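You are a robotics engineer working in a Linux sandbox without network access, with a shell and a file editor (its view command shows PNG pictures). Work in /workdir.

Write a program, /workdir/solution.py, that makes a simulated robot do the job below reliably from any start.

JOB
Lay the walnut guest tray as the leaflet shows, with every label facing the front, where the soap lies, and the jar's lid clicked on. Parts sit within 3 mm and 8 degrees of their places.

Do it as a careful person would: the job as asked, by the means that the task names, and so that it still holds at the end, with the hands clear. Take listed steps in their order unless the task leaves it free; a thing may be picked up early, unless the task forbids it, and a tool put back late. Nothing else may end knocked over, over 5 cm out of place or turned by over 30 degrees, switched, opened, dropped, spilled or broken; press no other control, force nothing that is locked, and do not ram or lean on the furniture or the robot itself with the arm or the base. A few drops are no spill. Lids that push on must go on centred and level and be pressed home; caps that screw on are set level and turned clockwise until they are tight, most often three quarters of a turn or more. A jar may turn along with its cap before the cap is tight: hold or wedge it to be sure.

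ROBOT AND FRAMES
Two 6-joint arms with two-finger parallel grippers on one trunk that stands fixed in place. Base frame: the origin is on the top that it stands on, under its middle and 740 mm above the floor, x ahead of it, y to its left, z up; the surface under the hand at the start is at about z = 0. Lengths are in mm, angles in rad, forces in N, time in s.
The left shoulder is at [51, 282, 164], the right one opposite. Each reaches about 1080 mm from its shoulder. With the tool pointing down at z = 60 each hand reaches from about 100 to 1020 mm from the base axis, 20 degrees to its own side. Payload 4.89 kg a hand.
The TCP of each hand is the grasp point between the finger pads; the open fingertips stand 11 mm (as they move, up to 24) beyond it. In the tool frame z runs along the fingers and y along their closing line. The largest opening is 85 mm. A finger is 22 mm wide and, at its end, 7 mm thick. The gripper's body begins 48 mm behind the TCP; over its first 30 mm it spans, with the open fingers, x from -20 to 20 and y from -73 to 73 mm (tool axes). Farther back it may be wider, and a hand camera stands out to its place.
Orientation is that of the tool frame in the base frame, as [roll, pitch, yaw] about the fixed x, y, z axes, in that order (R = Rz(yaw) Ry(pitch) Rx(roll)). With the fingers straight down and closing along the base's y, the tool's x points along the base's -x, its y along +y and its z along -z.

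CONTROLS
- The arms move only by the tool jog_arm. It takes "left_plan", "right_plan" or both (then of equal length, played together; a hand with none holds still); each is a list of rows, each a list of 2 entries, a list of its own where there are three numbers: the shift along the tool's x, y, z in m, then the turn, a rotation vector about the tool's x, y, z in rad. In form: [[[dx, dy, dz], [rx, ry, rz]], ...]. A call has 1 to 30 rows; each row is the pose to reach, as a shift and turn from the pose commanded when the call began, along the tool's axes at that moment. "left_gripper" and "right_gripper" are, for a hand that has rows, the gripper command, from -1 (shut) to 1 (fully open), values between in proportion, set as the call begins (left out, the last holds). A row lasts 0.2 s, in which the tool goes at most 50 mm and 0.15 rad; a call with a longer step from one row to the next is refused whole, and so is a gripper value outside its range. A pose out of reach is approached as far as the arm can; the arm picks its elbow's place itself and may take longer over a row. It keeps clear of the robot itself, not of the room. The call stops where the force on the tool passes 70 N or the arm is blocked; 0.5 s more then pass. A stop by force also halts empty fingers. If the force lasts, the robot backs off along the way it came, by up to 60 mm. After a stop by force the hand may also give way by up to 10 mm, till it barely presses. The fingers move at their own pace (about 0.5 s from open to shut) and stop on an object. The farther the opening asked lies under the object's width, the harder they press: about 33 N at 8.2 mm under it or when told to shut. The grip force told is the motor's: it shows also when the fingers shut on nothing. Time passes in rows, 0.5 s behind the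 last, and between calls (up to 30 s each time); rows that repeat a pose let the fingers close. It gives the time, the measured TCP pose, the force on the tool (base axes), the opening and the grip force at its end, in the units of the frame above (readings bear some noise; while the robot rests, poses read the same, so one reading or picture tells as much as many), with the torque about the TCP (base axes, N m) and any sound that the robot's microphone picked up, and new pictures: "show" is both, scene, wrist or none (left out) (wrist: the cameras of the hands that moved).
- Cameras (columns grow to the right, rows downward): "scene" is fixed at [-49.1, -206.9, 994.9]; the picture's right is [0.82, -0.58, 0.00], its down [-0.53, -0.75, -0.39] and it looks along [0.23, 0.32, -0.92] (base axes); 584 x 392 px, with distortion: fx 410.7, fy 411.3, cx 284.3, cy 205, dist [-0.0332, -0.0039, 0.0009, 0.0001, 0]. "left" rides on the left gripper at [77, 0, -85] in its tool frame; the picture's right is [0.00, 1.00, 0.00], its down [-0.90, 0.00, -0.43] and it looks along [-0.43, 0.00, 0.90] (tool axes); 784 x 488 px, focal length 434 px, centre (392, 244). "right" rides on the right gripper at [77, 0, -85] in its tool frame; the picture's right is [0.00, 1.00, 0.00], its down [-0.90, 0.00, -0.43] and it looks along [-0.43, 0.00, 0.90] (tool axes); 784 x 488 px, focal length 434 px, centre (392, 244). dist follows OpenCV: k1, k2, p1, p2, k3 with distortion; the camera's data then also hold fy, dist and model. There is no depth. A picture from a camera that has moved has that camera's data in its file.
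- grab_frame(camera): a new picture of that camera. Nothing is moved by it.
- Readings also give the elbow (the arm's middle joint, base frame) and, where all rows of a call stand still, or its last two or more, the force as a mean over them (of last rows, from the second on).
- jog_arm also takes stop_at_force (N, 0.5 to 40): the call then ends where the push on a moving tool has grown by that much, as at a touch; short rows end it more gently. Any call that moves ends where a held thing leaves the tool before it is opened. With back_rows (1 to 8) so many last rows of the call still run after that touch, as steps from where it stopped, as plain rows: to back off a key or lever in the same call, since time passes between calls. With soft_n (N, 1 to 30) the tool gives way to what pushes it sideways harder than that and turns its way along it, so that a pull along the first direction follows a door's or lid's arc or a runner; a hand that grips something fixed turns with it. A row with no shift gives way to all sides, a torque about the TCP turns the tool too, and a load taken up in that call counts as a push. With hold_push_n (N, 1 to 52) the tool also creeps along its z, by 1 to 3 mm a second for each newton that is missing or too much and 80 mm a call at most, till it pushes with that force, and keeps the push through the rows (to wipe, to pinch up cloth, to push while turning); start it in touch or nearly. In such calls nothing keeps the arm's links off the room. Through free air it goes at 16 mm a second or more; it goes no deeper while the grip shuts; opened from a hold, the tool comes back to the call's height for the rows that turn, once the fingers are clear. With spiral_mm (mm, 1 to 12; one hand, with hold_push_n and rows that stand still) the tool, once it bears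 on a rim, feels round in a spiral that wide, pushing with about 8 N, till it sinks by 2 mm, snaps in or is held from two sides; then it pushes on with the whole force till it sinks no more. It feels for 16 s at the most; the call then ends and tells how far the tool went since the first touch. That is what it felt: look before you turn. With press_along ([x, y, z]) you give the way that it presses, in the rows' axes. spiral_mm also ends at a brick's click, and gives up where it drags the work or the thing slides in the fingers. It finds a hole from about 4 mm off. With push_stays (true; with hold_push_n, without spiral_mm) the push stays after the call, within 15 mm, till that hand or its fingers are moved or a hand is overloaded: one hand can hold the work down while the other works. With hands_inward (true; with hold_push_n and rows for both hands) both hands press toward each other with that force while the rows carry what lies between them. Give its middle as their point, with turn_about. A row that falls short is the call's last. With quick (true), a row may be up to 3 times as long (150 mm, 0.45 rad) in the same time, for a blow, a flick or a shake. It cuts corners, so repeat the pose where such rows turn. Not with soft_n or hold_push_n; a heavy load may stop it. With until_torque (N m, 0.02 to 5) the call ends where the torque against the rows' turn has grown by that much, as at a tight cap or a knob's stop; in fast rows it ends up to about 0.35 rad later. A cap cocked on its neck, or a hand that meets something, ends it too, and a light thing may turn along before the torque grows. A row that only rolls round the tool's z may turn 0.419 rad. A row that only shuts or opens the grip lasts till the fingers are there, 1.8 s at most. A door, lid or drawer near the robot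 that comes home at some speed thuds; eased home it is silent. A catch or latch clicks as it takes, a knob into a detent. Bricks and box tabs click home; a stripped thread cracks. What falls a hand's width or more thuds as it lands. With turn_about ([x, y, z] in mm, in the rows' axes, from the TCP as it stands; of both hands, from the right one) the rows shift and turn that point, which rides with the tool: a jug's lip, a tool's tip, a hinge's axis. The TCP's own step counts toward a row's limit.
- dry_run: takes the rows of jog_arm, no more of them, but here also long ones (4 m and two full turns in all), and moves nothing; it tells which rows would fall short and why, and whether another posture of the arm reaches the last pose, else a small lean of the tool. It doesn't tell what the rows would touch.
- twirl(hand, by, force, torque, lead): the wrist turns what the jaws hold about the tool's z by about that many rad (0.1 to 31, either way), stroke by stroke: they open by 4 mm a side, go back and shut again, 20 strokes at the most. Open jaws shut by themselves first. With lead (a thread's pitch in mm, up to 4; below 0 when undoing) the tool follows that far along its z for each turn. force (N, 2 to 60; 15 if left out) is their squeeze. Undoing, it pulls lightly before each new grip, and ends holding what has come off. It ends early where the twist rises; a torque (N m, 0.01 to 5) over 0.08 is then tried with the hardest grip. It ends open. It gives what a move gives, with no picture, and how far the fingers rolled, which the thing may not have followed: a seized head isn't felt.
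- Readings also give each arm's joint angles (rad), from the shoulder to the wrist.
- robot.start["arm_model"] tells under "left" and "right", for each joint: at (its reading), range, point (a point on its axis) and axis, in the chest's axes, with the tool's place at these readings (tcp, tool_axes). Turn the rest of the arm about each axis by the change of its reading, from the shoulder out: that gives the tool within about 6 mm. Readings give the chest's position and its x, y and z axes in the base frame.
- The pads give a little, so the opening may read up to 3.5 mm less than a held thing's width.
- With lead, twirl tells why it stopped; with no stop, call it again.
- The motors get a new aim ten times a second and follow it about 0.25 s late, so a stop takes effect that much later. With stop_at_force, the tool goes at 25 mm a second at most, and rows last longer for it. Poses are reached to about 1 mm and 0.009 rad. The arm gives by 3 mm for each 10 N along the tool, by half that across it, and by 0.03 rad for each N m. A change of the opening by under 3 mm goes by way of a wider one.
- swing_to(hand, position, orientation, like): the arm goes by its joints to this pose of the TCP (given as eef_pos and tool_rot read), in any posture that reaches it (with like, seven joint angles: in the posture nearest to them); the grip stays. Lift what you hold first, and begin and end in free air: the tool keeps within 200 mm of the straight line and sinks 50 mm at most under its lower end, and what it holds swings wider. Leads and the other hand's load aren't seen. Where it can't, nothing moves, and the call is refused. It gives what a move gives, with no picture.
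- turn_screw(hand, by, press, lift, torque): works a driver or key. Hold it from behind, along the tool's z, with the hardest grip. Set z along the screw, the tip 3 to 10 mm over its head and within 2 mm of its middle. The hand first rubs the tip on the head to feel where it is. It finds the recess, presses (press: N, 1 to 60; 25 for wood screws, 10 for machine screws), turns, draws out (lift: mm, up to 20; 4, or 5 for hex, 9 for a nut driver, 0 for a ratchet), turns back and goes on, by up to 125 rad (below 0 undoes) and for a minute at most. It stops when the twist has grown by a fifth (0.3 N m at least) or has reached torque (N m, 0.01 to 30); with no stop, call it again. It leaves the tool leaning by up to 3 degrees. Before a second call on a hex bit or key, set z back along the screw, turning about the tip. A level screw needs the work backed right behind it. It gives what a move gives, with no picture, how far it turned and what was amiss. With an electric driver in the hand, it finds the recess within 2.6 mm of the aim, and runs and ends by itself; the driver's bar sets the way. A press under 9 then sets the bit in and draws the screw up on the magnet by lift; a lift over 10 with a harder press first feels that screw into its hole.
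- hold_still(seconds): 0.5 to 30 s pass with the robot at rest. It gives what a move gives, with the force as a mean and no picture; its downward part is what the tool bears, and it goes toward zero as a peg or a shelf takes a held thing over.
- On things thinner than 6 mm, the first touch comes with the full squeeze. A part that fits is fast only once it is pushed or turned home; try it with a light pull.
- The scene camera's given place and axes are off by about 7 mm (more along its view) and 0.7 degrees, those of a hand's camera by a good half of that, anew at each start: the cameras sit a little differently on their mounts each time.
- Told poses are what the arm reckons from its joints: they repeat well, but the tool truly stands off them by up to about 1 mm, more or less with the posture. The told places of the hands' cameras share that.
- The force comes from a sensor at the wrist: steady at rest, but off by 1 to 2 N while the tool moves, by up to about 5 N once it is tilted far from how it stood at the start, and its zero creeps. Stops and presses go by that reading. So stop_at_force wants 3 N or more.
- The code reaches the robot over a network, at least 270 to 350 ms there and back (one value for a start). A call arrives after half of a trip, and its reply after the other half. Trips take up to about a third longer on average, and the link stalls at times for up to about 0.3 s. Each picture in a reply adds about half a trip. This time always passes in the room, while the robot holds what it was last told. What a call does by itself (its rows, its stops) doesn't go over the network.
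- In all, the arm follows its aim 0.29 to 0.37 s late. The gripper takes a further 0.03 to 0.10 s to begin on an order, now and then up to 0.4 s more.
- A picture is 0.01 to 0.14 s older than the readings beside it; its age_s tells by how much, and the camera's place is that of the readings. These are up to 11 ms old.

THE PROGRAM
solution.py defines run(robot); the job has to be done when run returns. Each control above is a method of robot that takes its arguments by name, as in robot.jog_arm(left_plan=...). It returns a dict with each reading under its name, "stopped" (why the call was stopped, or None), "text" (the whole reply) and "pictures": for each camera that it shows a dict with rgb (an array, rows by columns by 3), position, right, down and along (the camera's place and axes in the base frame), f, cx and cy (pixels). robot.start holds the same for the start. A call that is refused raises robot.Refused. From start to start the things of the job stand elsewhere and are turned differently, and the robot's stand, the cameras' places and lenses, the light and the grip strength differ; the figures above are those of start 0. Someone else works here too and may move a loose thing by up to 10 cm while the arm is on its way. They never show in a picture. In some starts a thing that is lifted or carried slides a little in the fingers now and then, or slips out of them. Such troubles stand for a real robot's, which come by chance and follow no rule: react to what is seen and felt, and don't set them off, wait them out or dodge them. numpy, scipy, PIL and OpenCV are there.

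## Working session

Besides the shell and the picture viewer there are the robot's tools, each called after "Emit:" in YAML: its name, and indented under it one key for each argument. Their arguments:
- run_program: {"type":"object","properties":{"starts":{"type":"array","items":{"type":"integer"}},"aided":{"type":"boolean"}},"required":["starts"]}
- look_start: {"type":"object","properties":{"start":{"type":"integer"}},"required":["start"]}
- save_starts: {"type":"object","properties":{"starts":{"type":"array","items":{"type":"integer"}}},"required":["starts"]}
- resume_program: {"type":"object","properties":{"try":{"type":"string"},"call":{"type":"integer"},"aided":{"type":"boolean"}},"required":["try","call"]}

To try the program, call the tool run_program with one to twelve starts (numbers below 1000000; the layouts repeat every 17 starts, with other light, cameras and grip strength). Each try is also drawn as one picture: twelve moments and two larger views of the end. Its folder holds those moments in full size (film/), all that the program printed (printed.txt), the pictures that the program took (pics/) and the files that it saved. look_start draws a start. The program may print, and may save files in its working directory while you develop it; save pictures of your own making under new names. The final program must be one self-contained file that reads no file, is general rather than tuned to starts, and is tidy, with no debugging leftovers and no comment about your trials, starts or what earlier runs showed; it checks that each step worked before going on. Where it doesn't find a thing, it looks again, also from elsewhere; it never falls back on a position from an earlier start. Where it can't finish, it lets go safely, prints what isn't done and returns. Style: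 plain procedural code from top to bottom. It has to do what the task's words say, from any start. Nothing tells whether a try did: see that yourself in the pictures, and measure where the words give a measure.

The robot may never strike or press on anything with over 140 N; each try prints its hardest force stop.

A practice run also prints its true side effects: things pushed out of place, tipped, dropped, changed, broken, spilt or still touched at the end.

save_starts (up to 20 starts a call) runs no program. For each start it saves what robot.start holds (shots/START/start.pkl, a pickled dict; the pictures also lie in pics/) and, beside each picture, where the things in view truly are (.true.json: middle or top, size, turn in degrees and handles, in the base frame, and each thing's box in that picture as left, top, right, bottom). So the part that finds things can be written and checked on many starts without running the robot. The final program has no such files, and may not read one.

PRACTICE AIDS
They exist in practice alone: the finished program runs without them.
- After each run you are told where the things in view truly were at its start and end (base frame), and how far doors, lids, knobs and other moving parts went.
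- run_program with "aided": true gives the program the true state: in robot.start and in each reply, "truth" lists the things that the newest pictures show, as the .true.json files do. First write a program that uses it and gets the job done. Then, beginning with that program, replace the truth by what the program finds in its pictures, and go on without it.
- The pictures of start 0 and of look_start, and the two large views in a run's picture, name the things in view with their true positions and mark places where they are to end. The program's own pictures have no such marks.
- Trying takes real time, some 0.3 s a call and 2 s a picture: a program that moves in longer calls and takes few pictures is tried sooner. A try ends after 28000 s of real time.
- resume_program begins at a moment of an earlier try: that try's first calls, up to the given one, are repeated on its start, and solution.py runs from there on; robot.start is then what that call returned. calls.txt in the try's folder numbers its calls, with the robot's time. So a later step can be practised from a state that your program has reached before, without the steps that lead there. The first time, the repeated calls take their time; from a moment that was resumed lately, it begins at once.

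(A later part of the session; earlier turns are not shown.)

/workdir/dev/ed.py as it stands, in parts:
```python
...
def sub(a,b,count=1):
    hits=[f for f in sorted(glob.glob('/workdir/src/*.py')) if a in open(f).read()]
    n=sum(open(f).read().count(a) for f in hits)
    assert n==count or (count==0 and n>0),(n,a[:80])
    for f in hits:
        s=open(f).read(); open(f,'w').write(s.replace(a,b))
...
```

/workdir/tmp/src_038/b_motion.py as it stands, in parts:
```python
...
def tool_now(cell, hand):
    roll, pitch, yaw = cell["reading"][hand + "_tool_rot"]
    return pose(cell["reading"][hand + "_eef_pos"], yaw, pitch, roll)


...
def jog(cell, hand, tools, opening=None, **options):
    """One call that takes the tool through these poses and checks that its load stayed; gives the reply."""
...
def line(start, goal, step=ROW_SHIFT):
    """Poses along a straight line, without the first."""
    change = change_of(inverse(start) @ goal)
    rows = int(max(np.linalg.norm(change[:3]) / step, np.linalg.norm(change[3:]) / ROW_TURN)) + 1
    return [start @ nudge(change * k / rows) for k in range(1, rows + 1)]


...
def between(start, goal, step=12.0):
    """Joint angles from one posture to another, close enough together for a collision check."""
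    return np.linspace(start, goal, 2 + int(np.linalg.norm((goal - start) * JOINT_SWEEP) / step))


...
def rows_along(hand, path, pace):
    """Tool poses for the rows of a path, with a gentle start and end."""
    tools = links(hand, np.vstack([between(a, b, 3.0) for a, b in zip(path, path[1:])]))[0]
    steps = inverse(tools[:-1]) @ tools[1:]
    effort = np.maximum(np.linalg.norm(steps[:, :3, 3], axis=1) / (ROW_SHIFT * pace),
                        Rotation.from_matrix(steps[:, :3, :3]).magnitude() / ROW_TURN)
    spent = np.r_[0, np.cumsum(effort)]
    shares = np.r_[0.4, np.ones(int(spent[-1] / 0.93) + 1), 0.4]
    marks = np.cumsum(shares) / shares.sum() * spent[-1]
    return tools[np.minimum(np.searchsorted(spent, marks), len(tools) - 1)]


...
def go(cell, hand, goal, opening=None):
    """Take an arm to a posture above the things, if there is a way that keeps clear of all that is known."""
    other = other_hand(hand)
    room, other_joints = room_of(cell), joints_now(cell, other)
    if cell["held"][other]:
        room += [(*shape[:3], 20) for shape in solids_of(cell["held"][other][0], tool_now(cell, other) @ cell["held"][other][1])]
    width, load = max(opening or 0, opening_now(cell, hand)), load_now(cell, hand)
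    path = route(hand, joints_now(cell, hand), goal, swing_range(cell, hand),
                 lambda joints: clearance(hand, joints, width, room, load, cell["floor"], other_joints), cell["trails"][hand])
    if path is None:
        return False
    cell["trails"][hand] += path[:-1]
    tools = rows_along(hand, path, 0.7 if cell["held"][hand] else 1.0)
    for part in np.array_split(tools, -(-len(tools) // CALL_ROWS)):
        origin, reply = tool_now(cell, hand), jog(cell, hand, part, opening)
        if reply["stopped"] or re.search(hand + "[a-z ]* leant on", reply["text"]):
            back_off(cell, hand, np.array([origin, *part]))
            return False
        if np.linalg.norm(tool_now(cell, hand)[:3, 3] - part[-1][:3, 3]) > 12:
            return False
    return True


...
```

```bash
cd /workdir; cat src/h_handle.py
```

```text
# ---------------------------------------------------------------------------------- handling

PATIENCE = 3000.0
SQUEEZE = 9.0
LAST_LOOK = 45.0
TOLERANCE, TURN_TOLERANCE = 3.0, np.radians(8)


def downward(cell, hand):
    """Straight down, in the tool's axes."""
    return (-tool_now(cell, hand)[2, :3]).tolist()


def descend(cell, hand, goal):
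    """Go to a pose among the things, where nothing should be touched."""
    if slide(cell, hand, goal, stop_at_force=8):
        raise Trouble("the %s hand met something" % hand)


def take(cell, plan):
    """Grip a part as planned, if it is still where it was, and lift it."""
    name, hand, grip, width = plan["name"], plan["hand"], plan["grip"], plan["width"]
    planned = cell["poses"][name]

    def gap_at(frame):
        return grip_gaps(cell, hand, name, frame, grip[None], np.array([width]))[0]

    opening = width + np.clip(FINGER_PLAY + 2 * (gap_at(planned) - 3), FINGER_PLAY, WIDE_PLAY)
    cell["failed"].setdefault(name, []).append((hand, planned @ grip))
    if not travel(cell, hand, column(planned @ grip, name, planned), opening):
        raise Trouble("there is no clear way to the %s" % name)
    for height in (LAST_LOOK, 0):
        look(cell, hand)
        frame = cell["poses"].get(name)
        if name not in cell["examined"] or gap_between(name, planned, frame) > 6:
            cell["examined"].discard(name)
            raise Trouble("the %s has been moved" % name)
        if gap_at(frame) < 0:
            raise Trouble("there is too little room beside the %s" % name)
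        descend(cell, hand, raised(frame @ grip, height))
    settle(cell, hand, frame @ grip)
    in_hand = inverse(tool_now(cell, hand)) @ frame
    set_opening(cell, hand, width - SQUEEZE, 5)
    if abs(opening_now(cell, hand) - width + 1) > 3.5:
        set_opening(cell, hand, max(opening, opening_now(cell, hand) + FINGER_PLAY))
        cell["examined"].discard(name)
        raise Trouble("the fingers did not close on the %s" % name)
    cell["failed"][name].pop()
    cell["stops"].clear()
    cell["held"][hand], cell["last seen"][name] = (name, in_hand), cell["poses"].pop(name)
    rise(cell, hand)


def carry(cell, hand, goal):
    """Bring a held part over a pose; gives the turn with which it came, as a round part may have any, or None."""
    name, in_hand = cell["held"][hand]
    width = held_width(cell, hand)
    turns = pose(yaw=ROUND_TURNS if is_round(name) else np.zeros(1))
    choice = turns @ inverse(in_hand)
    gaps = grip_gaps(cell, hand, name, goal, choice, np.full(len(turns), width))
    for index in np.argsort(-gaps)[:np.count_nonzero(gaps > 0.5)]:
        if travel(cell, hand, column(goal @ choice[index], name, goal)):
            return turns[index]
        cell["failed"].setdefault(name, []).append((hand, goal @ choice[index]))
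    return None


def let_go(cell, hand, frame):
    """Open the fingers round a part that rests at `frame`, and leave it."""
    name, width = cell["held"][hand][0], held_width(cell, hand)
    cell["held"][hand] = None
    set_pose(cell, name, frame, 2.0)
    set_opening(cell, hand, width + FINGER_PLAY)
    rise(cell, hand)


def set_down(cell, hand, spot):
    """Stand a held part on a free spot, if there is a way there."""
    turn = carry(cell, hand, spot)
    if turn is None:
        return False
    look(cell, hand)
    name, in_hand = cell["held"][hand]
    tool = spot @ turn @ inverse(in_hand)
    slide(cell, hand, raised(tool, 8), stop_at_force=4) or slide(cell, hand, raised(tool, -10), 2.0, stop_at_force=4)
    let_go(cell, hand, spot @ turn)
    if name not in look(cell, hand)["shown"]:
        cell["fallen"].add(name)
    if name in cell["fallen"] and (spot[2, 2] > 0.7 or is_round(name)):
        cell["examined"].discard(name)
    return True


def aim(cell, hand, turn):
    """The tool's pose that puts a held part in its place, from one picture of both the part and the guest tray."""
    name, before = cell["held"][hand]
    view = look(cell, hand)
    in_hand = cell["held"][hand][1]
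    if gap_between(name, before, in_hand) > FAR_SLIDE:
        raise Trouble("the %s has slid too far in the fingers" % name)
    if name not in view["shown"] and name not in cell["gripped anew"]:
        cell["gripped anew"].add(name)
        raise Trouble("the %s does not show between the fingers" % name)
    follow_tray(cell, view)
    return place_of(cell, name) @ turn @ inverse(in_hand)


def put_in_place(cell, hand):
    """Lower a held part into its place; if it lands on the rim, push it in, or else feel for the hole."""
    name = cell["held"][hand][0]
    depth = LID_PLUG if name == "lid" else TRAY_TOP - POCKET_FLOOR
    for _ in range(3):
        expected = place_of(cell, name)
        turn = carry(cell, hand, expected)
        if turn is None:
            raise Trouble("there is no clear way to the place of the %s" % name)
        tool = aim(cell, hand, turn)
        if gap_between(name, expected, place_of(cell, name)) < 6:
            break

    def is_in():
        return tool_now(cell, hand)[2, 3] - tool[2, 3] < 0.55 * depth

    for radius in (3, 4, 6):
        descend(cell, hand, raised(tool, depth + 6))
        tool = aim(cell, hand, turn)
        settle(cell, hand, raised(tool, depth + 4))
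        slide(cell, hand, raised(tool, -9), 2.0, stop_at_force=4)
        for feeling in ({}, {"spiral_mm": radius}):
            if not is_in():
                jog(cell, hand, [tool_now(cell, hand)] * 4, hold_push_n=8, press_along=downward(cell, hand), **feeling)
        if is_in():
            let_go(cell, hand, place_of(cell, name) @ turn)
            cell["placed"].add(name)
            return
    cell["failed"].setdefault(name, []).append((hand, tool))
    raise Trouble("the %s does not go into its place" % name)


def is_in_place(cell, view, name):
    """Whether a view shows a laid part in its place, with its label to the front; None if it cannot tell."""
    goal, hiders = place_of(cell, name), things(cell, [name])
    if judge(view, name, goal, hiders)[0] < 0.35:
        return None
    frame = fit([view], name, goal, hiders, (1, 1, 2, 0.01, 0.01, 0.02), None, (6, 5, 4, 3, 2, 2))
    _, edges, colour = judge(view, name, frame, hiders)
    error = change_of(inverse(goal) @ frame) * (1, 1, 0.5, 1, 1, 1)
    if "label" in PARTS[name] and label_evidence(cell, [view], name, frame) < -0.6:
        return False
    if edges > 0.6 and np.linalg.norm(error[:3]) < TOLERANCE and np.linalg.norm(error[3:]) < TURN_TOLERANCE:
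        return True
    return False if edges < 0.45 or colour < 0.1 or np.linalg.norm(error[:3]) > 1.5 * TOLERANCE else None


def confirm(cell, names, view=None):
    """Look until each of these laid parts is seen in its place, or twice seen not to be; those count as lost."""
    votes, headings = dict.fromkeys(names, 0), []
    for _ in range(6):
        if view:
            follow_tray(cell, view)
        for name in list(votes) if view else []:
            verdict = is_in_place(cell, view, name)
            votes[name] += verdict is False
            if votes[name] == 2:
                lose(cell, name, place_of(cell, name))
            if verdict or votes[name] == 2:
                del votes[name]
        if not votes:
            return
        frames = {name: place_of(cell, name) for name in votes}
        middle = np.mean([middle_of(name, frame) for name, frame in frames.items()], axis=0)

        def worth(view):
            shares = [in_sight(view, apply(frame, hull_points(name)), things(cell, [name])).mean() + (
                label_in_sight(cell, view, name, frame)[1] if "label" in PARTS[name] else 0) for name, frame in frames.items()]
            ray = unit(camera_of(view)[:3, 3] - middle)
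            return 2 * np.mean(shares) + 2 * min([np.linalg.norm(ray - heading) for heading in headings] + [0.5])

        hands = [hand for hand in HANDS if cell["errors"][hand] == min(cell["errors"].values())] or HANDS
        view = go_and_look(cell, [option for hand in hands for option in viewpoints(cell, hand, middle, (260, 330))], worth)
        headings += [unit(camera_of(view)[:3, 3] - middle)] if view else []


def press_lid(cell):
    """Press the lid home with shut fingertips on its middle, until it clicks."""
    lid = place_of(cell, "lid")
    yaw, tilt = np.array(list(itertools.product(np.arange(16) * np.pi / 8, TILTS[:5]))).T
    tips = np.c_[11 * np.sign(tilt), np.zeros(len(tilt)), np.full(len(tilt), -tip_reach(0))]
    choice = pose((0, 0, PARTS["lid"]["blocks"][0][3] + 5), yaw, tilt) @ DOWN @ pose(tips)
    options = [(3 / gap + 4 * tilt[index] ** 2 + length_of([joints_now(cell, hand), solve(hand, lid @ choice[index])[0][0]]) / 5000,
                hand, index) for hand in HANDS
               for index, gap in enumerate(grip_gaps(cell, hand, "lid", lid, choice, np.zeros(len(choice)))) if gap > GRIP_GAP]
    for _, hand, index in sorted(options)[:12]:
        if not travel(cell, hand, column(lid @ choice[index], "lid", lid), 0):
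            continue
        descend(cell, hand, raised(lid @ choice[index], 6))
        slide(cell, hand, raised(lid @ choice[index], -9), 2.0, stop_at_force=4)
        for push in (10, 15, 22, 30, 40):
            jog(cell, hand, [tool_now(cell, hand)] * 4, hold_push_n=push, press_along=downward(cell, hand))
            if has_clicked(cell) and push > 10:
                break
        rise(cell, hand)
        return


def has_clicked(cell):
    return any("snap" in sound or "click" in sound for sound in cell["heard"])


def recover(cell):
    """After trouble: both hands empty and above the things."""
    for hand in HANDS:
        try:
            rise(cell, hand)
            if cell["held"][hand]:
                name, in_hand = cell["held"][hand]
                if not any(set_down(cell, hand, spot) for spot in free_spots(cell, name) + [cell["last seen"][name]]):
                    slide(cell, hand, raised(tool_now(cell, hand), -1.5 * HOVER), 5.0, stop_at_force=4)
                    let_go(cell, hand, tool_now(cell, hand) @ in_hand)
                    lose(cell, name, cell["poses"][name])
        except (Trouble, cell["robot"].Refused) as trouble:
            print("while recovering:", trouble)


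def move(cell, plan):
    """Take a part as planned, and lay it in its place or stand it on the plan's spot."""
    take(cell, plan)
    if "spot" not in plan:
        cell["heard"].clear()
        put_in_place(cell, plan["hand"])
        confirm(cell, [plan["name"]], look(cell, plan["hand"]))
    elif not set_down(cell, plan["hand"], plan["spot"]):
        raise Trouble("there is no clear way to set the %s down" % plan["name"])


def lay(cell, name):
    """Bring one part to its place, in as many moves as that takes."""
    for _ in range(20):
        if name in cell["placed"] or (name == "lid" and "jar" not in cell["placed"]) or cell["reading"]["clock"] > PATIENCE:
            return
        try:
            lost = [part for part in PARTS if part not in cell["poses"] and part not in cell["given up"]]
            if not search(cell, lost):
                cell["given up"].update(part for part in lost if part not in cell["poses"])
            if name not in cell["poses"]:
                return
            calibrate_hands(cell)
            plan = plan_move(cell, name) or plan_clearing(cell, name) or dict(name=name, hand=None)
            if plan["name"] not in cell["examined"]:
                examine(cell, plan["name"], plan["hand"])
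            elif plan["hand"]:
                move(cell, plan)
            elif cell["failed"].pop(name, None) or cell["stops"]:
                cell["stops"].clear()
            else:
                return
        except (Trouble, cell["robot"].Refused) as trouble:
            print("trying again:", trouble)
            recover(cell)


def survey(cell):
    """Find all the things and calibrate the cameras; tells whether the guest tray was found."""
    study(cell, new_view(cell, "scene", cell["robot"].start["pictures"]["scene"]))
    overview(cell)
    search(cell, THINGS)
    if "tray" not in cell["poses"]:
        return False
    cell["floor"] = OVER_THINGS
    cell["stood"] = [frame[:2, 3] for frame in cell["poses"].values()]
    calibrate_hands(cell)
    overview(cell)
    for name in ("leaflet", "supply"):
        sharpen(cell, name)
    return True


def new_cell(robot):
    cameras = HANDS + ("scene",)
    return {"robot": robot, "reading": robot.start, "heard": [], "random": np.random.default_rng(0),
            "mounts": {camera: np.eye(4) for camera in cameras}, "errors": dict.fromkeys(cameras, UNCALIBRATED),
            "tints": {camera: [] for camera in cameras}, "floor": LEAFLET_TOP + 20, "unseen": counter_grid(),
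            "poses": {}, "doubts": {}, "last seen": {}, "failed": {}, "held": dict.fromkeys(HANDS),
            "hints": {name: [] for name in PARTS}, "trails": {hand: [] for hand in HANDS}, "stops": {},
            "fallen": set(), "examined": set(), "placed": set(), "gripped anew": set(), "given up": set()}


def run(robot):
    cell, clicked = new_cell(robot), False
    try:
        for _ in range(3 if survey(cell) else 0):
            for name in PARTS:
                if name not in cell["placed"]:
                    lay(cell, name)
            if "lid" in cell["placed"] and not clicked:
                press_lid(cell)
                clicked = has_clicked(cell)
            hidden = {"jar"} if "lid" in cell["placed"] else set()
            confirm(cell, [name for name in PARTS if name in cell["placed"] - hidden])
            clicked &= "lid" in cell["placed"]
            if clicked and len(cell["placed"]) == len(PARTS):
                break
        for hand in HANDS:
            stand_upright(cell, hand)
    except (Trouble, robot.Refused) as trouble:
        print("stopping:", trouble)
        recover(cell)
    undone = ["the %s is not in its place" % name for name in PARTS if name not in cell["placed"]]
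    undone += [] if clicked else ["the lid is not clicked on"]
    print("Not done: " + "; ".join(undone) if undone else "The guest tray is laid.")
```

```bash
cd /workdir; sed -n 188,200p runs/038_start323/calls.txt | cut -c1-300; cat src/a_model.py | sed -n 1,310p
```

```text
188 472.9 s hold_still
189 473.3 s grab_frame
190 477.9 s jog_arm
191 481.3 s jog_arm
192 482.6 s hold_still
193 483.1 s grab_frame
194 488.4 s jog_arm
195 492.6 s jog_arm
196 494.0 s hold_still
197 494.4 s grab_frame
198 498.7 s jog_arm
199 500.0 s hold_still
200 500.4 s grab_frame
"""Lay the walnut guest tray as its leaflet shows.

Lengths are in mm, angles in rad unless named otherwise, and poses are 4 x 4 matrices.  A part's
frame has its origin under the middle of its foot, z up and the label facing -y.  The guest tray's
frame has its front, where the soap lies, at -y.  `cell` is a dict of all that is known so far.
"""
import itertools
import re

import cv2
import numpy as np
from scipy.spatial.transform import Rotation

# ---------------------------------------------------------------------------------- the things

TRAY_TOP, POCKET_FLOOR = 21.0, 6.0
SUPPLY_TOP, SUPPLY_FLOOR = 14.0, 4.0
JAR_HEIGHT, JAR_MOUTH = 46.0, 19.2
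LID_PLUG = 7.0

# A block is (half x, half y, bottom, top, corner radius) and a label (half width, bottom, top).  A part's
# pocket (half x, half y, corner radius) lies at its place in the tray; grips are heights of the fingertips.
BOTTLE = dict(blocks=[(15, 15, 0, 66, 3.0), (10.5, 10.5, 66, 82, 10.5)], label=(11.3, 22.5, 58),
              pocket=(15.6, 15.6, 0), grips=(36, 46))
PARTS = {
    "lotion": dict(BOTTLE, place=(-98.5, 31)),
    "rinse": dict(BOTTLE, place=(-45.5, 31)),
    "dental kit": dict(blocks=[(22, 12, 0, 90, 0)], label=(18.4, 52, 87), pocket=(22.6, 12.6, 0), grips=(48, 62),
                       place=(20, 31)),
    "shower cap": dict(blocks=[(22, 12, 0, 62, 0)], label=(18.4, 24, 59), pocket=(22.6, 12.6, 0), grips=(26, 38),
                       place=(90, 31)),
    "soap": dict(blocks=[(29, 18, 0, 30, 0)], label=(25.4, 1, 27), pocket=(29.6, 18.6, 0), grips=(7, 18),
                 place=(55, -31)),
    "jar": dict(blocks=[(22.5, 22.5, 0, JAR_HEIGHT, 22.5)], pocket=(23.1, 23.1, 23.1), grips=(8, 19, 28), place=(-71, -28)),
    "lid": dict(blocks=[(22.5, 22.5, LID_PLUG, 17, 22.5), (18.5, 18.5, 0, LID_PLUG, 18.5)], grips=(3, 11)),
}
THINGS = ("leaflet", "tray", "supply", "rinse", "dental kit", "shower cap", "soap", "lid", "lotion", "jar")
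TRAY_BLOCK = (128, 61, 0, TRAY_TOP, 0)
SUPPLY_HALF = (150, 80)
LEAFLET_HALF, LEAFLET_LENGTH, LEAFLET_TOP = 210, 302, 265

# ---------------------------------------------------------------------------------- the robot

HANDS = ("left", "right")
MIRROR = {"left": np.array([1, -1, 1, 1.0]), "right": np.ones(4)}
SHOULDER = np.array([60, -420, 164.0])
UPPER_ARM, FOREARM, SIDEWAYS, WRIST, TOOL = 425, 392, 134, 100, 242
JOINT_LOW = np.array([-2.85, -1.55, 0.55, 0.15, 0.35, -2.98])
JOINT_HIGH = np.array([2.85, 1.85, 2.75, 4.65, 2.79, 2.98])
JOINT_SWEEP = np.array([550, 550, 450, 280, 280, 100.0])
UPRIGHT = np.array([0.0, -0.3, 0.9, 0.6, np.pi / 2, 0.0])
LEANING_BACK = np.array([0.0, -0.5, 1.1, 0.6, np.pi / 2, 0.0])
FULL_OPENING = 85.0
PAD_MIDDLE = 8.0
FAR = 40.0
BETWEEN_ARMS, WITHIN_ARM = 38.0, 26.0
HOUSING = 88.0
LEAST_REACH = 85.0
ROOM_PADDING = np.array([28, 38, 25, 25, 12, 8, 8, 0, 0.0])


class Trouble(Exception):
    """A step did not work."""


def pose(place=(0, 0, 0), yaw=0.0, pitch=0.0, roll=0.0):
    """Poses from places and angles about z, y and x; the arguments broadcast."""
    place = np.asarray(place, float)
    angles = np.stack(np.broadcast_arrays(roll, pitch, yaw, place[..., 0])[:3], -1)
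    out = np.zeros(angles.shape[:-1] + (4, 4))
    out[..., :3, :3] = Rotation.from_euler("xyz", angles.reshape(-1, 3)).as_matrix().reshape(out[..., :3, :3].shape)
    out[..., :3, 3] = place
    out[..., 3, 3] = 1
    return out


def nudge(change):
    """The pose of a shift followed by a rotation vector."""
    out = pose(change[:3])
    out[:3, :3] = Rotation.from_rotvec(change[3:]).as_matrix()
    return out


def change_of(frame):
    """The shift and rotation vector of a pose."""
    return np.r_[frame[:3, 3], Rotation.from_matrix(frame[:3, :3]).as_rotvec()]


def inverse(frame):
    return np.linalg.inv(frame)


def apply(frame, points):
    return np.asarray(points, float) @ np.swapaxes(frame[..., :3, :3], -1, -2) + (
        frame[..., None, :3, 3] if frame.ndim > 2 else frame[:3, 3])


def raised(frame, height):
    return pose((0, 0, height)) @ frame


def yaw_of(frame):
    return np.arctan2(frame[1, 0], frame[0, 0])


def unit(vectors):
    return vectors / np.maximum(np.linalg.norm(vectors, axis=-1, keepdims=True), 1e-9)


DOWN = pose(pitch=np.pi)
LEAFLET_FACE = pose((0, -21, 134.5), roll=np.pi / 3)


def links(hand, joints):
    """The tool's poses and the arm's capsules (start, end, radius) for rows of joint angles."""
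    q = np.atleast_2d(joints).T
    turret = pose(SHOULDER, yaw=q[0])
    upper = turret @ pose((0, 138, 0), pitch=q[1])
    fore = upper @ pose((0, -131, UPPER_ARM), pitch=q[2])
    wrist = fore @ pose((0, 127, FOREARM), pitch=-q[3])
    tool = wrist @ pose((WRIST, 0, 0), roll=np.pi / 2 - q[4]) @ pose((0, 0, -TOOL), yaw=-q[5]) @ DOWN
    mirror = MIRROR[hand]
    capsules = [(apply(link, [a])[:, 0] * mirror[:3], apply(link, [b])[:, 0] * mirror[:3], radius)
                for link, a, b, radius in (
                    (upper, (0, -100, 0), (0, 20, 0), 60), (upper, (0, 0, 0), (0, 0, 400), 50),
                    (fore, (0, 0, 0), (0, 150, 0), 60), (fore, (0, 0, 10), (0, 0, 390), 40),
                    (wrist, (0, -147, 0), (0, 0, 0), 42), (wrist, (-18, 0, 0), (100, 0, 0), 42),
                    (tool, (0, 0, -262), (0, 0, -135), 41))]
    return tool * mirror * mirror[:, None], capsules


def solve(hand, tools):
    """Joint angles for tool poses, and which of these are within the arm's range."""
    mirror = MIRROR[hand]
    tools = np.reshape(tools, (-1, 4, 4)) * mirror * mirror[:, None]
    wrist = tools[:, :3, 3] - TOOL * tools[:, :3, 2] - SHOULDER
    radius = np.maximum(np.hypot(wrist[:, 0], wrist[:, 1]), SIDEWAYS)
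    turret = np.arctan2(wrist[:, 1], wrist[:, 0]) - np.arcsin(SIDEWAYS / radius)
    rest = pose(yaw=-turret) @ tools @ DOWN
    pitch, roll = np.arctan2(rest[:, 0, 2], rest[:, 2, 2]), -np.arcsin(np.clip(rest[:, 1, 2], -1, 1))
    spin = inverse(pose(pitch=pitch, roll=roll)) @ rest
    out = np.sqrt(radius ** 2 - SIDEWAYS ** 2) - WRIST * np.cos(pitch)
    up = wrist[:, 2] + WRIST * np.sin(pitch)
    elbow = np.arccos(np.clip((out ** 2 + up ** 2 - UPPER_ARM ** 2 - FOREARM ** 2) / (2 * UPPER_ARM * FOREARM), -1, 1))
    lean = np.arctan2(out, up) - np.arctan2(FOREARM * np.sin(elbow), UPPER_ARM + FOREARM * np.cos(elbow))
    joints = np.stack([turret, lean, elbow, lean + elbow - pitch, np.pi / 2 - roll,
                       -np.arctan2(spin[:, 1, 0], spin[:, 0, 0])], 1)
    return joints, (radius > np.hypot(SIDEWAYS, LEAST_REACH)) & (joints > JOINT_LOW).all(1) & (joints < JOINT_HIGH).all(1)


def tip_reach(opening):
    """How far the fingertips stand beyond the TCP."""
    return np.sqrt(57.15 ** 2 - (opening / 2 - 5) ** 2) - 32.1


def hand_balls(opening):
    """The gripper with its camera as balls (x, y, z, radius) in the tool frame."""
    side, tip = opening / 2, tip_reach(opening)
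    crank = np.radians(39 - 46 * opening / FULL_OPENING)
    outer = np.linspace((side + 25, tip - 46), (30.6 + 33 * np.cos(crank), -83.5 + 33 * np.sin(crank)), 4)
    inner = np.linspace((side + 8, tip - 42), (12.7, -77), 4)
    finger = [(x, side + 3.5, tip - 3, 3.5) for x in (-8, 0, 8)]
    finger += [(x, side + 6.5, tip - back, 6.5) for x in (-5, 5) for back in (11, 20, 29)]
    finger += [(x, y, z, 9) for x in (-8, 8) for y, z in outer]
    finger += [(x, y, z, 7) for x in (-13, 0, 13) for y, z in inner]
    finger += [(0, 12, -68, 20), (0, 24, -84, 20), (-43, 8, -98, 17), (-43, 8, -113, 17)]
    ring = [(27 * np.cos(a), 27 * np.sin(a), -114, 12) for a in np.arange(8) * np.pi / 4]
    return np.vstack([finger, np.multiply(finger, (1, -1, 1, 1)), ring, [(82, 0, -100, 20), (53, 0, -115, 10)]])


# ---------------------------------------------------------------------------------- the room

def solid(frame, block, swell=0.0):
    """A box with round upright edges, as (pose of its middle, half sizes, corner radius, swell)."""
    half_x, half_y, bottom, top, corner = block
    return frame @ pose((0, 0, (bottom + top) / 2)), np.array([half_x, half_y, (top - bottom) / 2]), corner, swell


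def rod(start, end, radius):
    along = np.subtract(end, start)
    frame = pose(start, np.arctan2(along[1], along[0]), np.arctan2(np.hypot(along[0], along[1]), along[2]))
    return solid(frame, (0, 0, 0, np.linalg.norm(along), 0), radius)


MAST = [solid(pose(), (50, 50, 0, 45, 50)), solid(pose(), (43, 43, 45, 86, 43)),
        solid(pose((-10, 0, 0)), (86, 26, 85, 107, 6)), solid(pose((-79, 0, 0)), (35, 35, 85, 120, 35)),
        rod((0, 0, 107), (-150, 0, 770), 17), solid(pose((-150, 0, 0)), (70, 90, 740, 900, 0))]
PEDESTALS = {hand: [solid(pose(SHOULDER * MIRROR[hand][:3] * (1, 1, 0)), block)
                    for block in ((76, 76, 0, 60, 76), (63, 63, 60, 235, 63))] for hand in HANDS}
ENVELOPE = [solid(pose((x, y, 0)), (half_x, half_y, 0, 2000, 0)) for x, y, half_x, half_y in (
    (740, 0, 100, 900), (-430, 0, 100, 900), (0, 845, 900, 100), (0, -845, 900, 100))]


def finger_solids(tool, opening, swell=0.0):
    """The two pads, their backs and the links that carry them."""
    side, tip = opening / 2, tip_reach(opening)
    return [solid(tool @ pose((0, sign * (side + out), 0)), block, swell) for out, block in (
        (3.8, (11, 3.8, tip - 40, tip, 0)), (10.5, (13.5, 3.5, tip - 40, tip - 9, 0)), (16, (19, 18, -90, tip - 36, 0)))
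        for sign in (-1, 1)]


def solids_of(name, frame):
    if name == "fingers":
        return finger_solids(frame, FULL_OPENING)
    if name in PARTS:
        return [solid(frame, block) for block in PARTS[name]["blocks"]]
    if name == "tray":
        return [solid(frame, TRAY_BLOCK)]
    if name == "leaflet":
        return [solid(frame @ LEAFLET_FACE, (LEAFLET_HALF, LEAFLET_LENGTH / 2, -10, 0, 0), 6),
                solid(frame @ pose((0, 60, 0)), (LEAFLET_HALF, 40, 0, 200, 0)),
                solid(frame @ pose((0, 75, 0)), (LEAFLET_HALF, 25, 0, LEAFLET_TOP, 0))]
    x, y = SUPPLY_HALF
    return [solid(frame, (x, y, 0, SUPPLY_FLOOR, 10))] + [
        solid(frame @ pose((side * a, side * b, 0)), (c, d, 0, SUPPLY_TOP, 0))
        for side in (-1, 1) for a, b, c, d in ((x - 2.5, 0, 2.5, y), (0, y - 2.5, x, 2.5))]


def arm_solids(hand, joints):
    tool, capsules = links(hand, joints)
    return [rod(a[0], b[0], radius) for a, b, radius in capsules] + [
        solid(tool[0], (20, 75, -104, 24, 0)), solid(tool[0] @ pose((22, 0, 0)), (80, 20, -125, -82, 0))]


def other_hand(hand):
    return HANDS[hand == "left"]


def things(cell, without=()):
    """The solids of all that stands on the counter."""
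    return [shape for name, frame in cell["poses"].items() if name not in without for shape in solids_of(name, frame)]


def widened(cell, name):
    """A thing's solids, the wider the more its pose is in doubt."""
    return [(frame, half + max(cell["doubts"][name] - 2, 0) * np.sqrt(1.0001 - frame[2, :3] ** 2), corner, swell)
            for frame, half, corner, swell in solids_of(name, cell["poses"][name])]


def room_of(cell, without=()):
    """The solids that an arm keeps clear of."""
    return ENVELOPE + [shape for name in cell["poses"] if name not in without for shape in widened(cell, name)]


def distance(points, solids, beyond=FAR):
    """The signed distance of points from the nearest solid, told no farther than `beyond`."""
    flat = points.reshape(-1, 3)
    out = np.full(len(flat), float(beyond))
    for frame, half, corner, swell in solids:
        span = np.abs(frame[:3, :3]) @ half + swell + beyond
        near = np.flatnonzero(np.abs(flat[:, 2] - frame[2, 3]) < span[2])
        near = near[(np.abs(flat[near, :2] - frame[:2, 3]) < span[:2]).all(1)]
        x, y, z = (np.abs((flat[near] - frame[:3, 3]) @ frame[:3, :3]) - half + (corner, corner, 0)).T
        side = np.hypot(np.maximum(x, 0), np.maximum(y, 0)) + np.minimum(np.maximum(x, y), 0) - corner
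        gap = np.hypot(np.maximum(side, 0), np.maximum(z, 0)) + np.minimum(np.maximum(side, z), 0) - swell
        out[near] = np.minimum(out[near], gap)
    return out.reshape(points.shape[:-1])


def hull_points(name):
    """Points on a part's upright edges and sides."""
    points = []
    for half_x, half_y, bottom, top, corner in PARTS[name]["blocks"]:
        ring = ([(corner * np.cos(a), corner * np.sin(a)) for a in np.arange(8) * np.pi / 4] if corner == half_x else
                list(itertools.product((-half_x, 0, half_x), (-half_y, 0, half_y))))
        points += [(x, y, z) for x, y in ring for z in np.linspace(bottom, top, 2 + int((top - bottom) / 25))]
    return np.array(points)


def arm_balls(hand, joints, opening, load=None):
    """An arm with its hand and load as balls: centres for each posture, radii and link numbers."""
    tool, capsules = links(hand, joints)
    centres = [np.linspace(a, b, 2 + int(np.linalg.norm(b[0] - a[0]) / radius * 1.5), axis=1) for a, b, radius in capsules]
    radii = [np.full(chain.shape[1], radius) for chain, (_, _, radius) in zip(centres, capsules)]
    balls, load = hand_balls(opening), np.zeros((0, 3)) if load is None else load
    centres += [apply(tool, balls[:, :3]), apply(tool, load)]
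    radii += [balls[:, 3], np.zeros(len(load))]
    return np.hstack(centres), np.hstack(radii), np.repeat(np.arange(9), [len(sizes) for sizes in radii])


def gap_between_arms(hand, balls, other_joints):
    centres, radii, _ = balls
    return (distance(centres, arm_solids(other_hand(hand), other_joints), 130) - radii).min(1) - BETWEEN_ARMS


def clearance(hand, joints, opening, room, load=None, floor=0.0, other_joints=None):
    """For each posture, the least gap to the room, the robot itself, the arm's dead centre and the other arm."""
    balls = centres, radii, link = arm_balls(hand, joints, opening, load)
    over_counter = (link > 1) | (np.cumsum(link == 1) > 2)
    _, lean, elbow, wrist = np.atleast_2d(joints).T[:4, :, None]
    reach = UPPER_ARM * np.sin(lean) + FOREARM * np.sin(lean + elbow) + WRIST * np.cos(lean + elbow - wrist)
    gaps = [np.minimum(reach - LEAST_REACH, FAR)]
    for solids, chosen, padding in (
            (room, over_counter, ROOM_PADDING[link]), (MAST, link >= 0, 5 * (link < 7)),
            (PEDESTALS[hand], link > 1, 18 * (link < 8)), (PEDESTALS[other_hand(hand)], link > 1, BETWEEN_ARMS)):
        sizes = (radii + padding)[chosen]
        gaps.append(distance(centres[:, chosen], solids, FAR + sizes.max()) - sizes)
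    gaps.append((centres[..., 2] - radii)[:, link > 6] - floor)
    capsules = links(hand, joints)[1]
    for index, first in ((0, 4), (1, 4), (3, 6)):
        a, b, radius = capsules[index]
        offset, axis = centres[:, link >= first] - a[:, None], (b - a)[:, None]
        along = np.clip((offset * axis).sum(-1) / (axis * axis).sum(-1), 0, 1)
        sizes = np.where(link == 8, ROOM_PADDING[max(index, 1)], radii + WITHIN_ARM)[link >= first]
        gaps.append(np.linalg.norm(offset - along[..., None] * axis, axis=-1) - sizes - radius)
    if other_joints is not None:
        gaps.append(gap_between_arms(hand, balls, other_joints)[:, None])
    return np.hstack(gaps).min(1)
```

```bash
cd /workdir; python - <<'E'
import sys; sys.path.insert(0,'dev')
from ed import *
sub("between(a, b, 3.0) for a, b in zip(path, path[1:])","between(a, b, 1.0) for a, b in zip(path, path[1:])")
sub("""        origin, reply = tool_now(cell, hand), jog(cell, hand, part, opening)
""","""        origin = tool_now(cell, hand)
        reply = jog(cell, hand, line(origin, part[0]) + list(part[1:]), opening)
""")
E
grep -n "between(a, b, 1.0)\|line(origin" src/*.py; cat src/c_camera.py src/d_see.py
```

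```text
src/b_motion.py:150:    tools = links(hand, np.vstack([between(a, b, 1.0) for a, b in zip(path, path[1:])]))[0]
src/b_motion.py:207:        reply = jog(cell, hand, line(origin, part[0]) + list(part[1:]), opening)


# ---------------------------------------------------------------------------------- cameras

MOUNT = pose((77, 0, -85), pitch=-0.4445) @ pose(yaw=np.pi / 2)
PICTURE_SIZE = (784, 488)
# A camera's error for each mm of range, by what it has been calibrated on.
UNCALIBRATED, ON_FINGERS, ON_TRAY, SCENE_CALIBRATED = 0.025, 0.008, 0.004, 0.006


def camera_of(view):
    """A view's camera pose, corrected by what is known of its mount."""
    return view["told"] @ view["mount"]


def project(view, points, camera=None):
    """Pixel positions and depths of points."""
    camera = camera_of(view) if camera is None else camera
    local = (points - camera[:3, 3]) @ camera[:3, :3]
    depth = local[..., 2]
    x, y = (np.clip(local[..., k] / np.maximum(depth, 1e-3), -2, 2) for k in (0, 1))
    if view["dist"] is not None:
        k1, k2, p1, p2, k3 = view["dist"]
        r2 = x * x + y * y
        gain = 1 + r2 * (k1 + r2 * (k2 + r2 * k3))
        x, y = x * gain + 2 * p1 * x * y + p2 * (r2 + 2 * x * x), y * gain + p1 * (r2 + 2 * y * y) + 2 * p2 * x * y
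    return np.stack([x, y], -1) * view["focal"] + view["centre"], depth


def first_hit(eye, rays, solids):
    """At what multiple of its length each ray from the eye first meets a solid."""
    nearest = np.full(len(rays), 1e6)
    slabs = np.array([[1, 0, 0], [0, 1, 0], [0, 0, 1], [0.7071, 0.7071, 0], [0.7071, -0.7071, 0]])
    for frame, half, corner, swell in solids:
        diagonal = 0.7071 * (half[0] + half[1] - 2 * corner) + corner
        reach = np.r_[half, diagonal, diagonal][:, None] + swell
        axes = slabs @ frame[:3, :3].T
        start, pace = axes @ (eye - frame[:3, 3])[:, None], axes @ rays.T + 1e-9
        first, second = (-reach - start) / pace, (reach - start) / pace
        enter, leave = np.minimum(first, second).max(0), np.maximum(first, second).min(0)
        nearest = np.where((enter < leave) & (enter > 0), np.minimum(nearest, enter), nearest)
    return nearest


def blocked(eye, points, solids):
    """Which of the points are hidden from the eye."""
    return first_hit(eye, points - eye, solids) < 0.995


def depth_picture(view, solids):
    """The depth of the nearest solid at every fourth pixel; none at all along the picture's border."""
    (fx, fy), (cx, cy), camera = view["focal"], view["centre"], camera_of(view)
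    pixels = np.dstack(np.meshgrid(*(np.arange(0.0, size, 4) for size in view["size"])))
    flat = cv2.undistortPoints(pixels.reshape(-1, 1, 2), np.array([[fx, 0, cx], [0, fy, cy], [0, 0, 1.0]]), view["dist"])
    depths = first_hit(camera[:3, 3], np.c_[flat[:, 0], np.ones(len(flat))] @ camera[:3, :3].T, solids)
    return np.pad(depths.reshape(pixels.shape[:2])[1:-1, 1:-1], 1)


def in_sight(view, points, solids=(), border=4):
    pixels, depth = project(view, points)
    seen = (depth > 20) & (pixels > border).all(1) & (pixels < np.subtract(view["size"], border + 1)).all(1)
    seen[seen] = ~blocked(camera_of(view)[:3, 3], points[seen], view["blockers"] + list(solids))
    return seen


def robot_blockers(cell, hand, joints, opening):
    """The parts of the robot that may hide things from a camera."""
    solids = MAST + PEDESTALS["left"] + PEDESTALS["right"]
    for other in HANDS:
        if other == hand:
            tool, capsules = links(hand, joints)
            solids += [rod(a[0], b[0], radius) for a, b, radius in capsules[:4]]
            solids += finger_solids(tool[0], opening, 1.5 if cell["errors"][hand] < UNCALIBRATED else 5.0)
        else:
            solids += arm_solids(other, joints_now(cell, other))
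    return solids


def new_view(cell, name, picture):
    """A picture with its camera's data, and what of the robot stood in it."""
    told = np.eye(4)
    told[:3] = np.c_[picture["right"], picture["down"], picture["along"], picture["position"]]
    joints, opening = (joints_now(cell, name), opening_now(cell, name)) if name in HANDS else (None, 0.0)
    return dict(camera=name, rgb=picture["rgb"], size=picture["rgb"].shape[1::-1], told=told, mount=cell["mounts"][name],
                focal=np.array([picture["f"], picture.get("fy", picture["f"])]),
                centre=np.array([picture["cx"], picture["cy"]]) - 0.5,
                dist=np.array(picture["dist"], float) if "dist" in picture else None,
                tool=tool_now(cell, name) if name in HANDS else None, open=opening > FULL_OPENING - 0.5,
                blockers=robot_blockers(cell, name, joints, opening), shown={})


def snap(cell, name):
    """A new view from a camera at rest."""
    cell["reading"] = cell["robot"].hold_still(seconds=0.5)
    return new_view(cell, name, cell["robot"].grab_frame(camera=name)["pictures"][name])


def planned_view(cell, hand, joints):
    """The geometry of the view that a hand would have in a posture."""
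    return dict(camera=hand, told=links(hand, joints)[0][0] @ MOUNT, mount=np.eye(4), size=PICTURE_SIZE, focal=434.0,
                centre=np.divide(PICTURE_SIZE, 2), dist=None, blockers=robot_blockers(cell, hand, joints, FULL_OPENING))


def viewpoints(cell, hand, target, ranges):
    """Clear postures in which the hand's camera has the target near its middle."""
    grid = np.array(list(itertools.product(np.radians(np.arange(0, 360, 20)), (-0.3, 0.0, 0.3, 0.55), (-0.25, 0.05), ranges)))
    turns = pose(yaw=grid[:, 0], pitch=-grid[:, 1]) @ DOWN
    aim = MOUNT[:3, 3] + grid[:, 3:] * (np.cos(grid[:, 2:3]) * MOUNT[:3, 2] + np.sin(grid[:, 2:3]) * MOUNT[:3, 1])
    joints, reachable = postures(hand, pose(target) @ turns @ pose(-aim), swing_range(cell, hand))
    return clear_postures(cell, hand, joints[reachable])


def overlooks(cell, hand):
    """Clear postures in which the hand's camera is high above the counter."""
    low, high = np.clip(swing_range(cell, hand), -0.8, 1.9)
    joints = cell["random"].uniform(
        (low, -0.3, 0.9, -0.5, 0.9, -2.9), (max(low, high), 0.7, 1.9, 0.6, 2.25, 2.9), (200, 6))
    joints[:, 3] = joints[:, 1] + joints[:, 2] - joints[:, 3]
    return clear_postures(cell, hand, joints)


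def clear_postures(cell, hand, joints):
    if len(joints):
        joints = joints[clearance(hand, joints, FULL_OPENING, room_of(cell), None, cell["floor"]) > TRAVEL_GAP + 2]
    return [(hand, row) for row in joints]


def go_and_look(cell, options, worth):
    """Take a view in one of the (hand, posture) options, where `worth(view)` is high and the way is short."""
    rated = []
    for index in cell["random"].permutation(len(options))[:200]:
        hand, joints = options[index]
        value = worth(planned_view(cell, hand, joints))
        if value > 0:
            rated.append((length_of([joints_now(cell, hand), joints]) / 3000 - value, hand, joints))
    rated.sort(key=lambda option: option[0])
    roomy = ((hand, joints) for _, hand, joints in rated if stand_by(cell, hand, joints[None], FULL_OPENING))
    for hand, joints in itertools.islice(roomy, 6):
        if travel(cell, hand, links(hand, joints)[0], FULL_OPENING):
            return look(cell, hand)
    return None


# ---------------------------------------------------------------------------------- seeing edges and colours

# Colours against the counter's, as log(red / green) and log(blue / green): the middle, the spread, how the
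# second goes with the first, and the range of log brightness.
COLOURS = {
    "white": ((-0.045, 0.095), (0.04, 0.045), 0, (-0.8, 1.0)),
    "pale": ((-0.01, 0.02), (0.11, 0.17), 0, (-1.7, 1.0)),
    "black": ((-0.04, 0.1), (0.1, 0.14), 0, (-4.0, -0.7)),
    "tray": ((0.28, -0.15), (0.25, 0.075), -1, (-3.5, -0.35)),
    "lotion": ((0.04, -0.1), (0.06, 0.05), 0, (-1.3, 0.6)),
    "rinse": ((-0.75, 0.08), (0.36, 0.15), 0, (-2.0, 0.4)),
    "dental kit": ((-0.34, 0.53), (0.16, 0.2), 0, (-2.0, 0.4)),
    "shower cap": ((0.37, 0.16), (0.1, 0.09), 0, (-1.4, 0.4)),
    "soap": ((0.12, -0.7), (0.09, 0.2), 0, (-1.4, 0.5)),
    "lid": ((0.185, -0.355), (0.062, 0.13), 0, (-1.3, 0.4)),
}
# An edge without a colour may yet be known to be brighter or darker inside than outside.
COLOUR_INDEX = {colour: index for index, colour in enumerate(list(COLOURS) + [None, "brighter", "darker"])}
OUTWARD_RISE = np.r_[np.zeros(len(COLOURS) + 1), -1, 1]


def ring(half_x, half_y, corner, height):
    """The corners of a level rectangle with rounded corners."""
    angles = (np.arange(4)[:, None] + np.linspace(0, 1, 11 if corner > 6 else 4)) * np.pi / 2
    middles = np.array([(1, 1), (-1, 1), (-1, -1), (1, -1)])[:, None] * (half_x - corner, half_y - corner)
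    flat = (middles + corner * np.stack([np.cos(angles), np.sin(angles)], -1)).reshape(-1, 2)
    return np.c_[flat, np.full(len(flat), height)]


def body(block, bevel=0.0):
    """The corners of a block whose top and bottom edges are rounded by `bevel`."""
    half_x, half_y, bottom, top, corner = block
    return np.vstack([ring(half_x - inset, half_y - inset, max(corner, bevel) - inset, height)
                      for inset, rise in bevel * np.array([(1, 0), (0.5, 0.134), (0.134, 0.5), (0, 1)])
                      for height in (bottom + rise, top - rise)])


def drawing_of(name):
    """A thing's edges, as (corners, colour inside, and the normal of their face, or None for a body's silhouette)."""
    up = np.array([0, 0, 1.0])
    if name == "tray":
        pockets = [ring(*part["pocket"], TRAY_TOP) + (*part["place"][:2], 0) for part in PARTS.values() if "pocket" in part]
        return [(body(TRAY_BLOCK), "tray", None)] + [(pocket, None, up) for pocket in pockets]
    if name == "fingers":
        pad = body((11, 25, -3.6, 3.6, 6.1))
        return [(apply(pose((0, side * 46.5, -14), roll=np.pi / 2), pad), "darker", None) for side in (-1, 1)]
    if name == "supply":
        return [(ring(*SUPPLY_HALF, 12, SUPPLY_TOP), "white", up)]
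    if name == "leaflet":
        slanted = np.array([(0, 0, 0), (77, -16, 0), (92, 10, 0), (15, 25, 0)])
        printed_trays = [slanted + (-197, 34, 0), slanted + (-96, 23, 0), slanted + (5, 24, 0), ring(45, 22, 0, 0) + (151, -87, 0)]
        return [(apply(LEAFLET_FACE, corners), colour, LEAFLET_FACE[:3, 2]) for corners, colour in zip(
            [ring(LEAFLET_HALF, LEAFLET_LENGTH / 2, 0, 0)] + printed_trays, ["white"] + ["tray"] * 4)]
    first, *others = PARTS[name]["blocks"]
    if name == "jar":
        return [(body(first), "white", None), (ring(*first[:2], first[4], JAR_HEIGHT), "brighter", up),
                (ring(JAR_MOUTH, JAR_MOUTH, JAR_MOUTH, JAR_HEIGHT), "darker", up), (ring(*first[:2], first[4], 0), None, -up)]
    half_x, half_y, _, top, corner = others[0] if name in ("lotion", "rinse") else first
    crease = (ring(half_x - 0.6, half_y - 0.6, max(corner - 0.6, 0.4), top), None, up)
    if name == "lid":
        return [(body(block, 0.5), "lid", None) for block in (first, *others)] + [crease]
    if others:
        return [(body(first, first[4]), name, None), (body(others[0], 1.0), "black", None), crease]
    return [(body(first, 1.0), name, None), crease]


DRAWINGS = {name: drawing_of(name) for name in (*THINGS, "fingers")}


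def outline(view, name, frame, count=160):
    """Points on a thing's edges as the view should show them, with their outward directions and colours."""
    eye, own = camera_of(view)[:3, 3], solids_of(name, frame)
    loops = []
    for index, (corners, colour, normal) in enumerate(DRAWINGS[name]):
        corners = apply(frame, corners)
        if normal is None:
            axes = np.linalg.svd((corners.mean(0) - eye)[None])[2]
            rays = (corners - eye) @ axes.T
            corners = corners[cv2.convexHull((1000 * rays[:, 1:] / rays[:, :1]).astype(np.float32), returnPoints=False)[:, 0]]
        elif unit(eye - corners.mean(0)) @ frame[:3, :3] @ normal < 0.1:
            continue
        sides = np.roll(corners, -1, 0) - corners
        lengths = np.linalg.norm(np.cross(sides, unit(corners - eye)), axis=1)
        loops.append((corners, sides, lengths, colour, own[:index] + own[index + 1:] if normal is None else []))
    spacing, found = sum(loop[2].sum() for loop in loops) / count, [(np.zeros((0, 3)),) * 2 + (np.zeros(0, int),)]
    for corners, sides, lengths, colour, hiders in loops:
        marks = np.arange(spacing / 2, lengths.sum(), spacing)
        side = np.searchsorted(np.cumsum(lengths), marks)
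        points = corners[side] + sides[side] * (1 - (np.cumsum(lengths)[side] - marks) / lengths[side])[:, None]
        outward = unit(np.cross(points - eye, sides[side]))
        outward *= np.sign(((points - corners.mean(0)) * outward).sum(1))[:, None]
        shown = ~blocked(eye, points + outward, hiders)
        found.append((points[shown], outward[shown], np.full(shown.sum(), COLOUR_INDEX[colour])))
    return [np.concatenate(column) for column in zip(*found)]


def sample(image, pixels):
    """An image's values at rows of pixel positions."""
    return cv2.remap(image, np.clip(pixels, -9, 9999).astype(np.float32), None, cv2.INTER_LINEAR, borderMode=cv2.BORDER_REPLICATE)


def prepare(cell, view):
    """Add to a view its smoothed picture, its slopes and how well each pixel matches each colour."""
    smooth = cv2.GaussianBlur(view["rgb"].astype(np.float32), (0, 0), 0.8)
    red, green, blue = cv2.split(np.log(cv2.GaussianBlur(smooth, (0, 0), 0.7) + 1))
    tint = np.dstack([red - green, blue - green])
    spots = counter_grid() * (1, 1, 0)
    spots = spots[(spots[:, 0] > 0) & (spots[:, 0] < 400) & (distance(spots, things(cell)) > 15)]
    pixels = project(view, spots[in_sight(view, spots, things(cell))])[0].astype(int)
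    known = cell["tints"][view["camera"]]
    known += tint[pixels[:, 1], pixels[:, 0]].tolist()
    tints = np.array(known[:1500] or [(0.05, -0.15)])
    crowd = (np.abs(tints[:, None] - tints[::5]).max(2) < 0.025).sum(1)
    tint -= np.median(tints[np.abs(tints - tints[crowd.argmax()]).max(1) < 0.04], axis=0).astype(np.float32)
    bare = np.abs(tint).max(2) < 0.03
    light = green - (np.percentile(green[bare], 70) if bare.mean() > 0.03 else 5.0)
    matches = []
    for middle, spread, slant, (low, high) in COLOURS.values():
        redder, bluer = cv2.split(tint - np.float32(middle))
        off = (redder / spread[0]) ** 2 + ((bluer - slant * redder) / spread[1]) ** 2
        matches.append(np.exp(-off * off / 4) * np.clip(np.minimum(light - low, high - light) / 0.3 + 0.5, 0, 1))
    red, green, blue = cv2.split(smooth)
    view["signal"] = np.dstack([(red + 2 * green + blue) / 4, 1.2 * (red - green), 1.2 * (blue - green)])
    view["matches"] = np.stack(matches + [np.zeros_like(green)] * 3).astype(np.float32)


def edge_offsets(view, points, outward, colours, reach):
    """How far outward (px) the nearest clear edge lies from each point, its strength, and the pixels in a mm."""
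    pixels = project(view, points)[0]
    step = project(view, points + outward)[0] - pixels
    scale = np.linalg.norm(step, axis=1)
    marks = np.arange(-round(2 * reach) - 3, round(2 * reach) + 4) / 2
    profile = sample(view["signal"], pixels[:, None] + marks[:, None] * (step / scale[:, None])[:, None])
    rises = profile[:, 2:] - profile[:, :-2]
    slope = np.linalg.norm(rises, axis=2) * (rises[..., 0] * OUTWARD_RISE[colours, None] >= 0)
    before, here, after = slope[:, :-2], slope[:, 1:-1], slope[:, 2:]
    merit = np.sqrt(here) * (here >= before) * (here > after) * np.exp(-0.5 * (marks[2:-2] / reach) ** 2)
    rows, best = np.arange(len(points)), merit.argmax(1)
    before, here, after = before[rows, best], here[rows, best], after[rows, best]
    offsets = marks[2:-2][best] + 0.25 * (before - after) / np.minimum(before - 2 * here + after, -1e-6) * (merit.max(1) > 0)
    return offsets, (merit.max(1) > 0) * here / (profile[..., 0].mean(1) + 25), scale


def trust(view, outward):
    """The weights of edges: little for those of a held part that run along the pads, which blur them."""
    return 1 - 0.75 * (outward @ view.get("closing line", np.zeros(3))) ** 2


def edge_terms(view, name, frame, hiders, reach):
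    """For the edges in sight: points, pixels of offset per mm of shift, offsets (px) and weights."""
    points, outward, colours = outline(view, name, frame, 500 if name == "tray" else 200)
    seen = in_sight(view, points + outward, hiders)
    if seen.sum() < 8:
        return np.zeros((0, 3)), np.zeros((0, 3)), np.zeros(0), np.zeros(0)
    offsets, strength, scale = edge_offsets(view, points[seen], outward[seen], colours[seen], reach)
    weights = trust(view, outward[seen]) * np.clip(strength / 0.04 - 0.3, 0, 1) / (1 + (offsets / (0.4 * reach)) ** 2)
    return points[seen], outward[seen] * scale[:, None], offsets, weights


def by_change(frame, points, gradients):
    """How edge offsets answer to a small change of a pose, given in its own axes."""
    return np.c_[gradients @ frame[:3, :3], np.cross(points - frame[:3, 3], gradients) @ frame[:3, :3]]


def fit(views, name, frame, hiders, spread, axes=None, reaches=(4, 3, 2, 1.5, 1.5)):
    """The pose that best matches the edges in these views; it may change along `axes` by about `spread`."""
    axes = pose(apply(frame, DRAWINGS[name][0][0]).mean(0)) if axes is None else axes
    change, prior = np.zeros(6), np.diag(4 / np.square(spread))
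    for reach in reaches:
        moved = axes @ nudge(change) @ inverse(axes) @ frame
        points, gradients, offsets, weights = map(np.concatenate, zip(*(
            edge_terms(view, name, moved, hiders, reach) for view in views)))
        rows = by_change(axes, points, gradients)
        change += np.linalg.solve(rows.T * weights @ rows + prior, rows.T * weights @ offsets - prior @ change)
    return axes @ nudge(change) @ inverse(axes) @ frame


def judge(view, name, frame, hiders):
    """What share of a thing's outline is in sight, and what share of that shows an edge, and its colour."""
    points, outward, colours = outline(view, name, frame)
    seen = in_sight(view, points + outward, hiders)
    if seen.sum() < 16:
        return 0.0, 0.0, 0.0
    points, outward, colours = points[seen], outward[seen], colours[seen]
    offsets, strength, scale = edge_offsets(view, points, outward, colours, 1.5)
    sharp = (np.abs(offsets) < 1.0 + 0.1 * scale) * np.clip(strength / 0.015 - 0.7, 0, 1)
    column, row = project(view, points - outward * (1.0 + 1.5 / scale[:, None]))[0].round().astype(int).T
    inside = view["matches"][colours, row.clip(0, view["size"][1] - 1), column.clip(0, view["size"][0] - 1)]
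    return seen.mean(), sharp.mean(), inside.sum() / max((colours < len(COLOURS)).sum(), 1)
```

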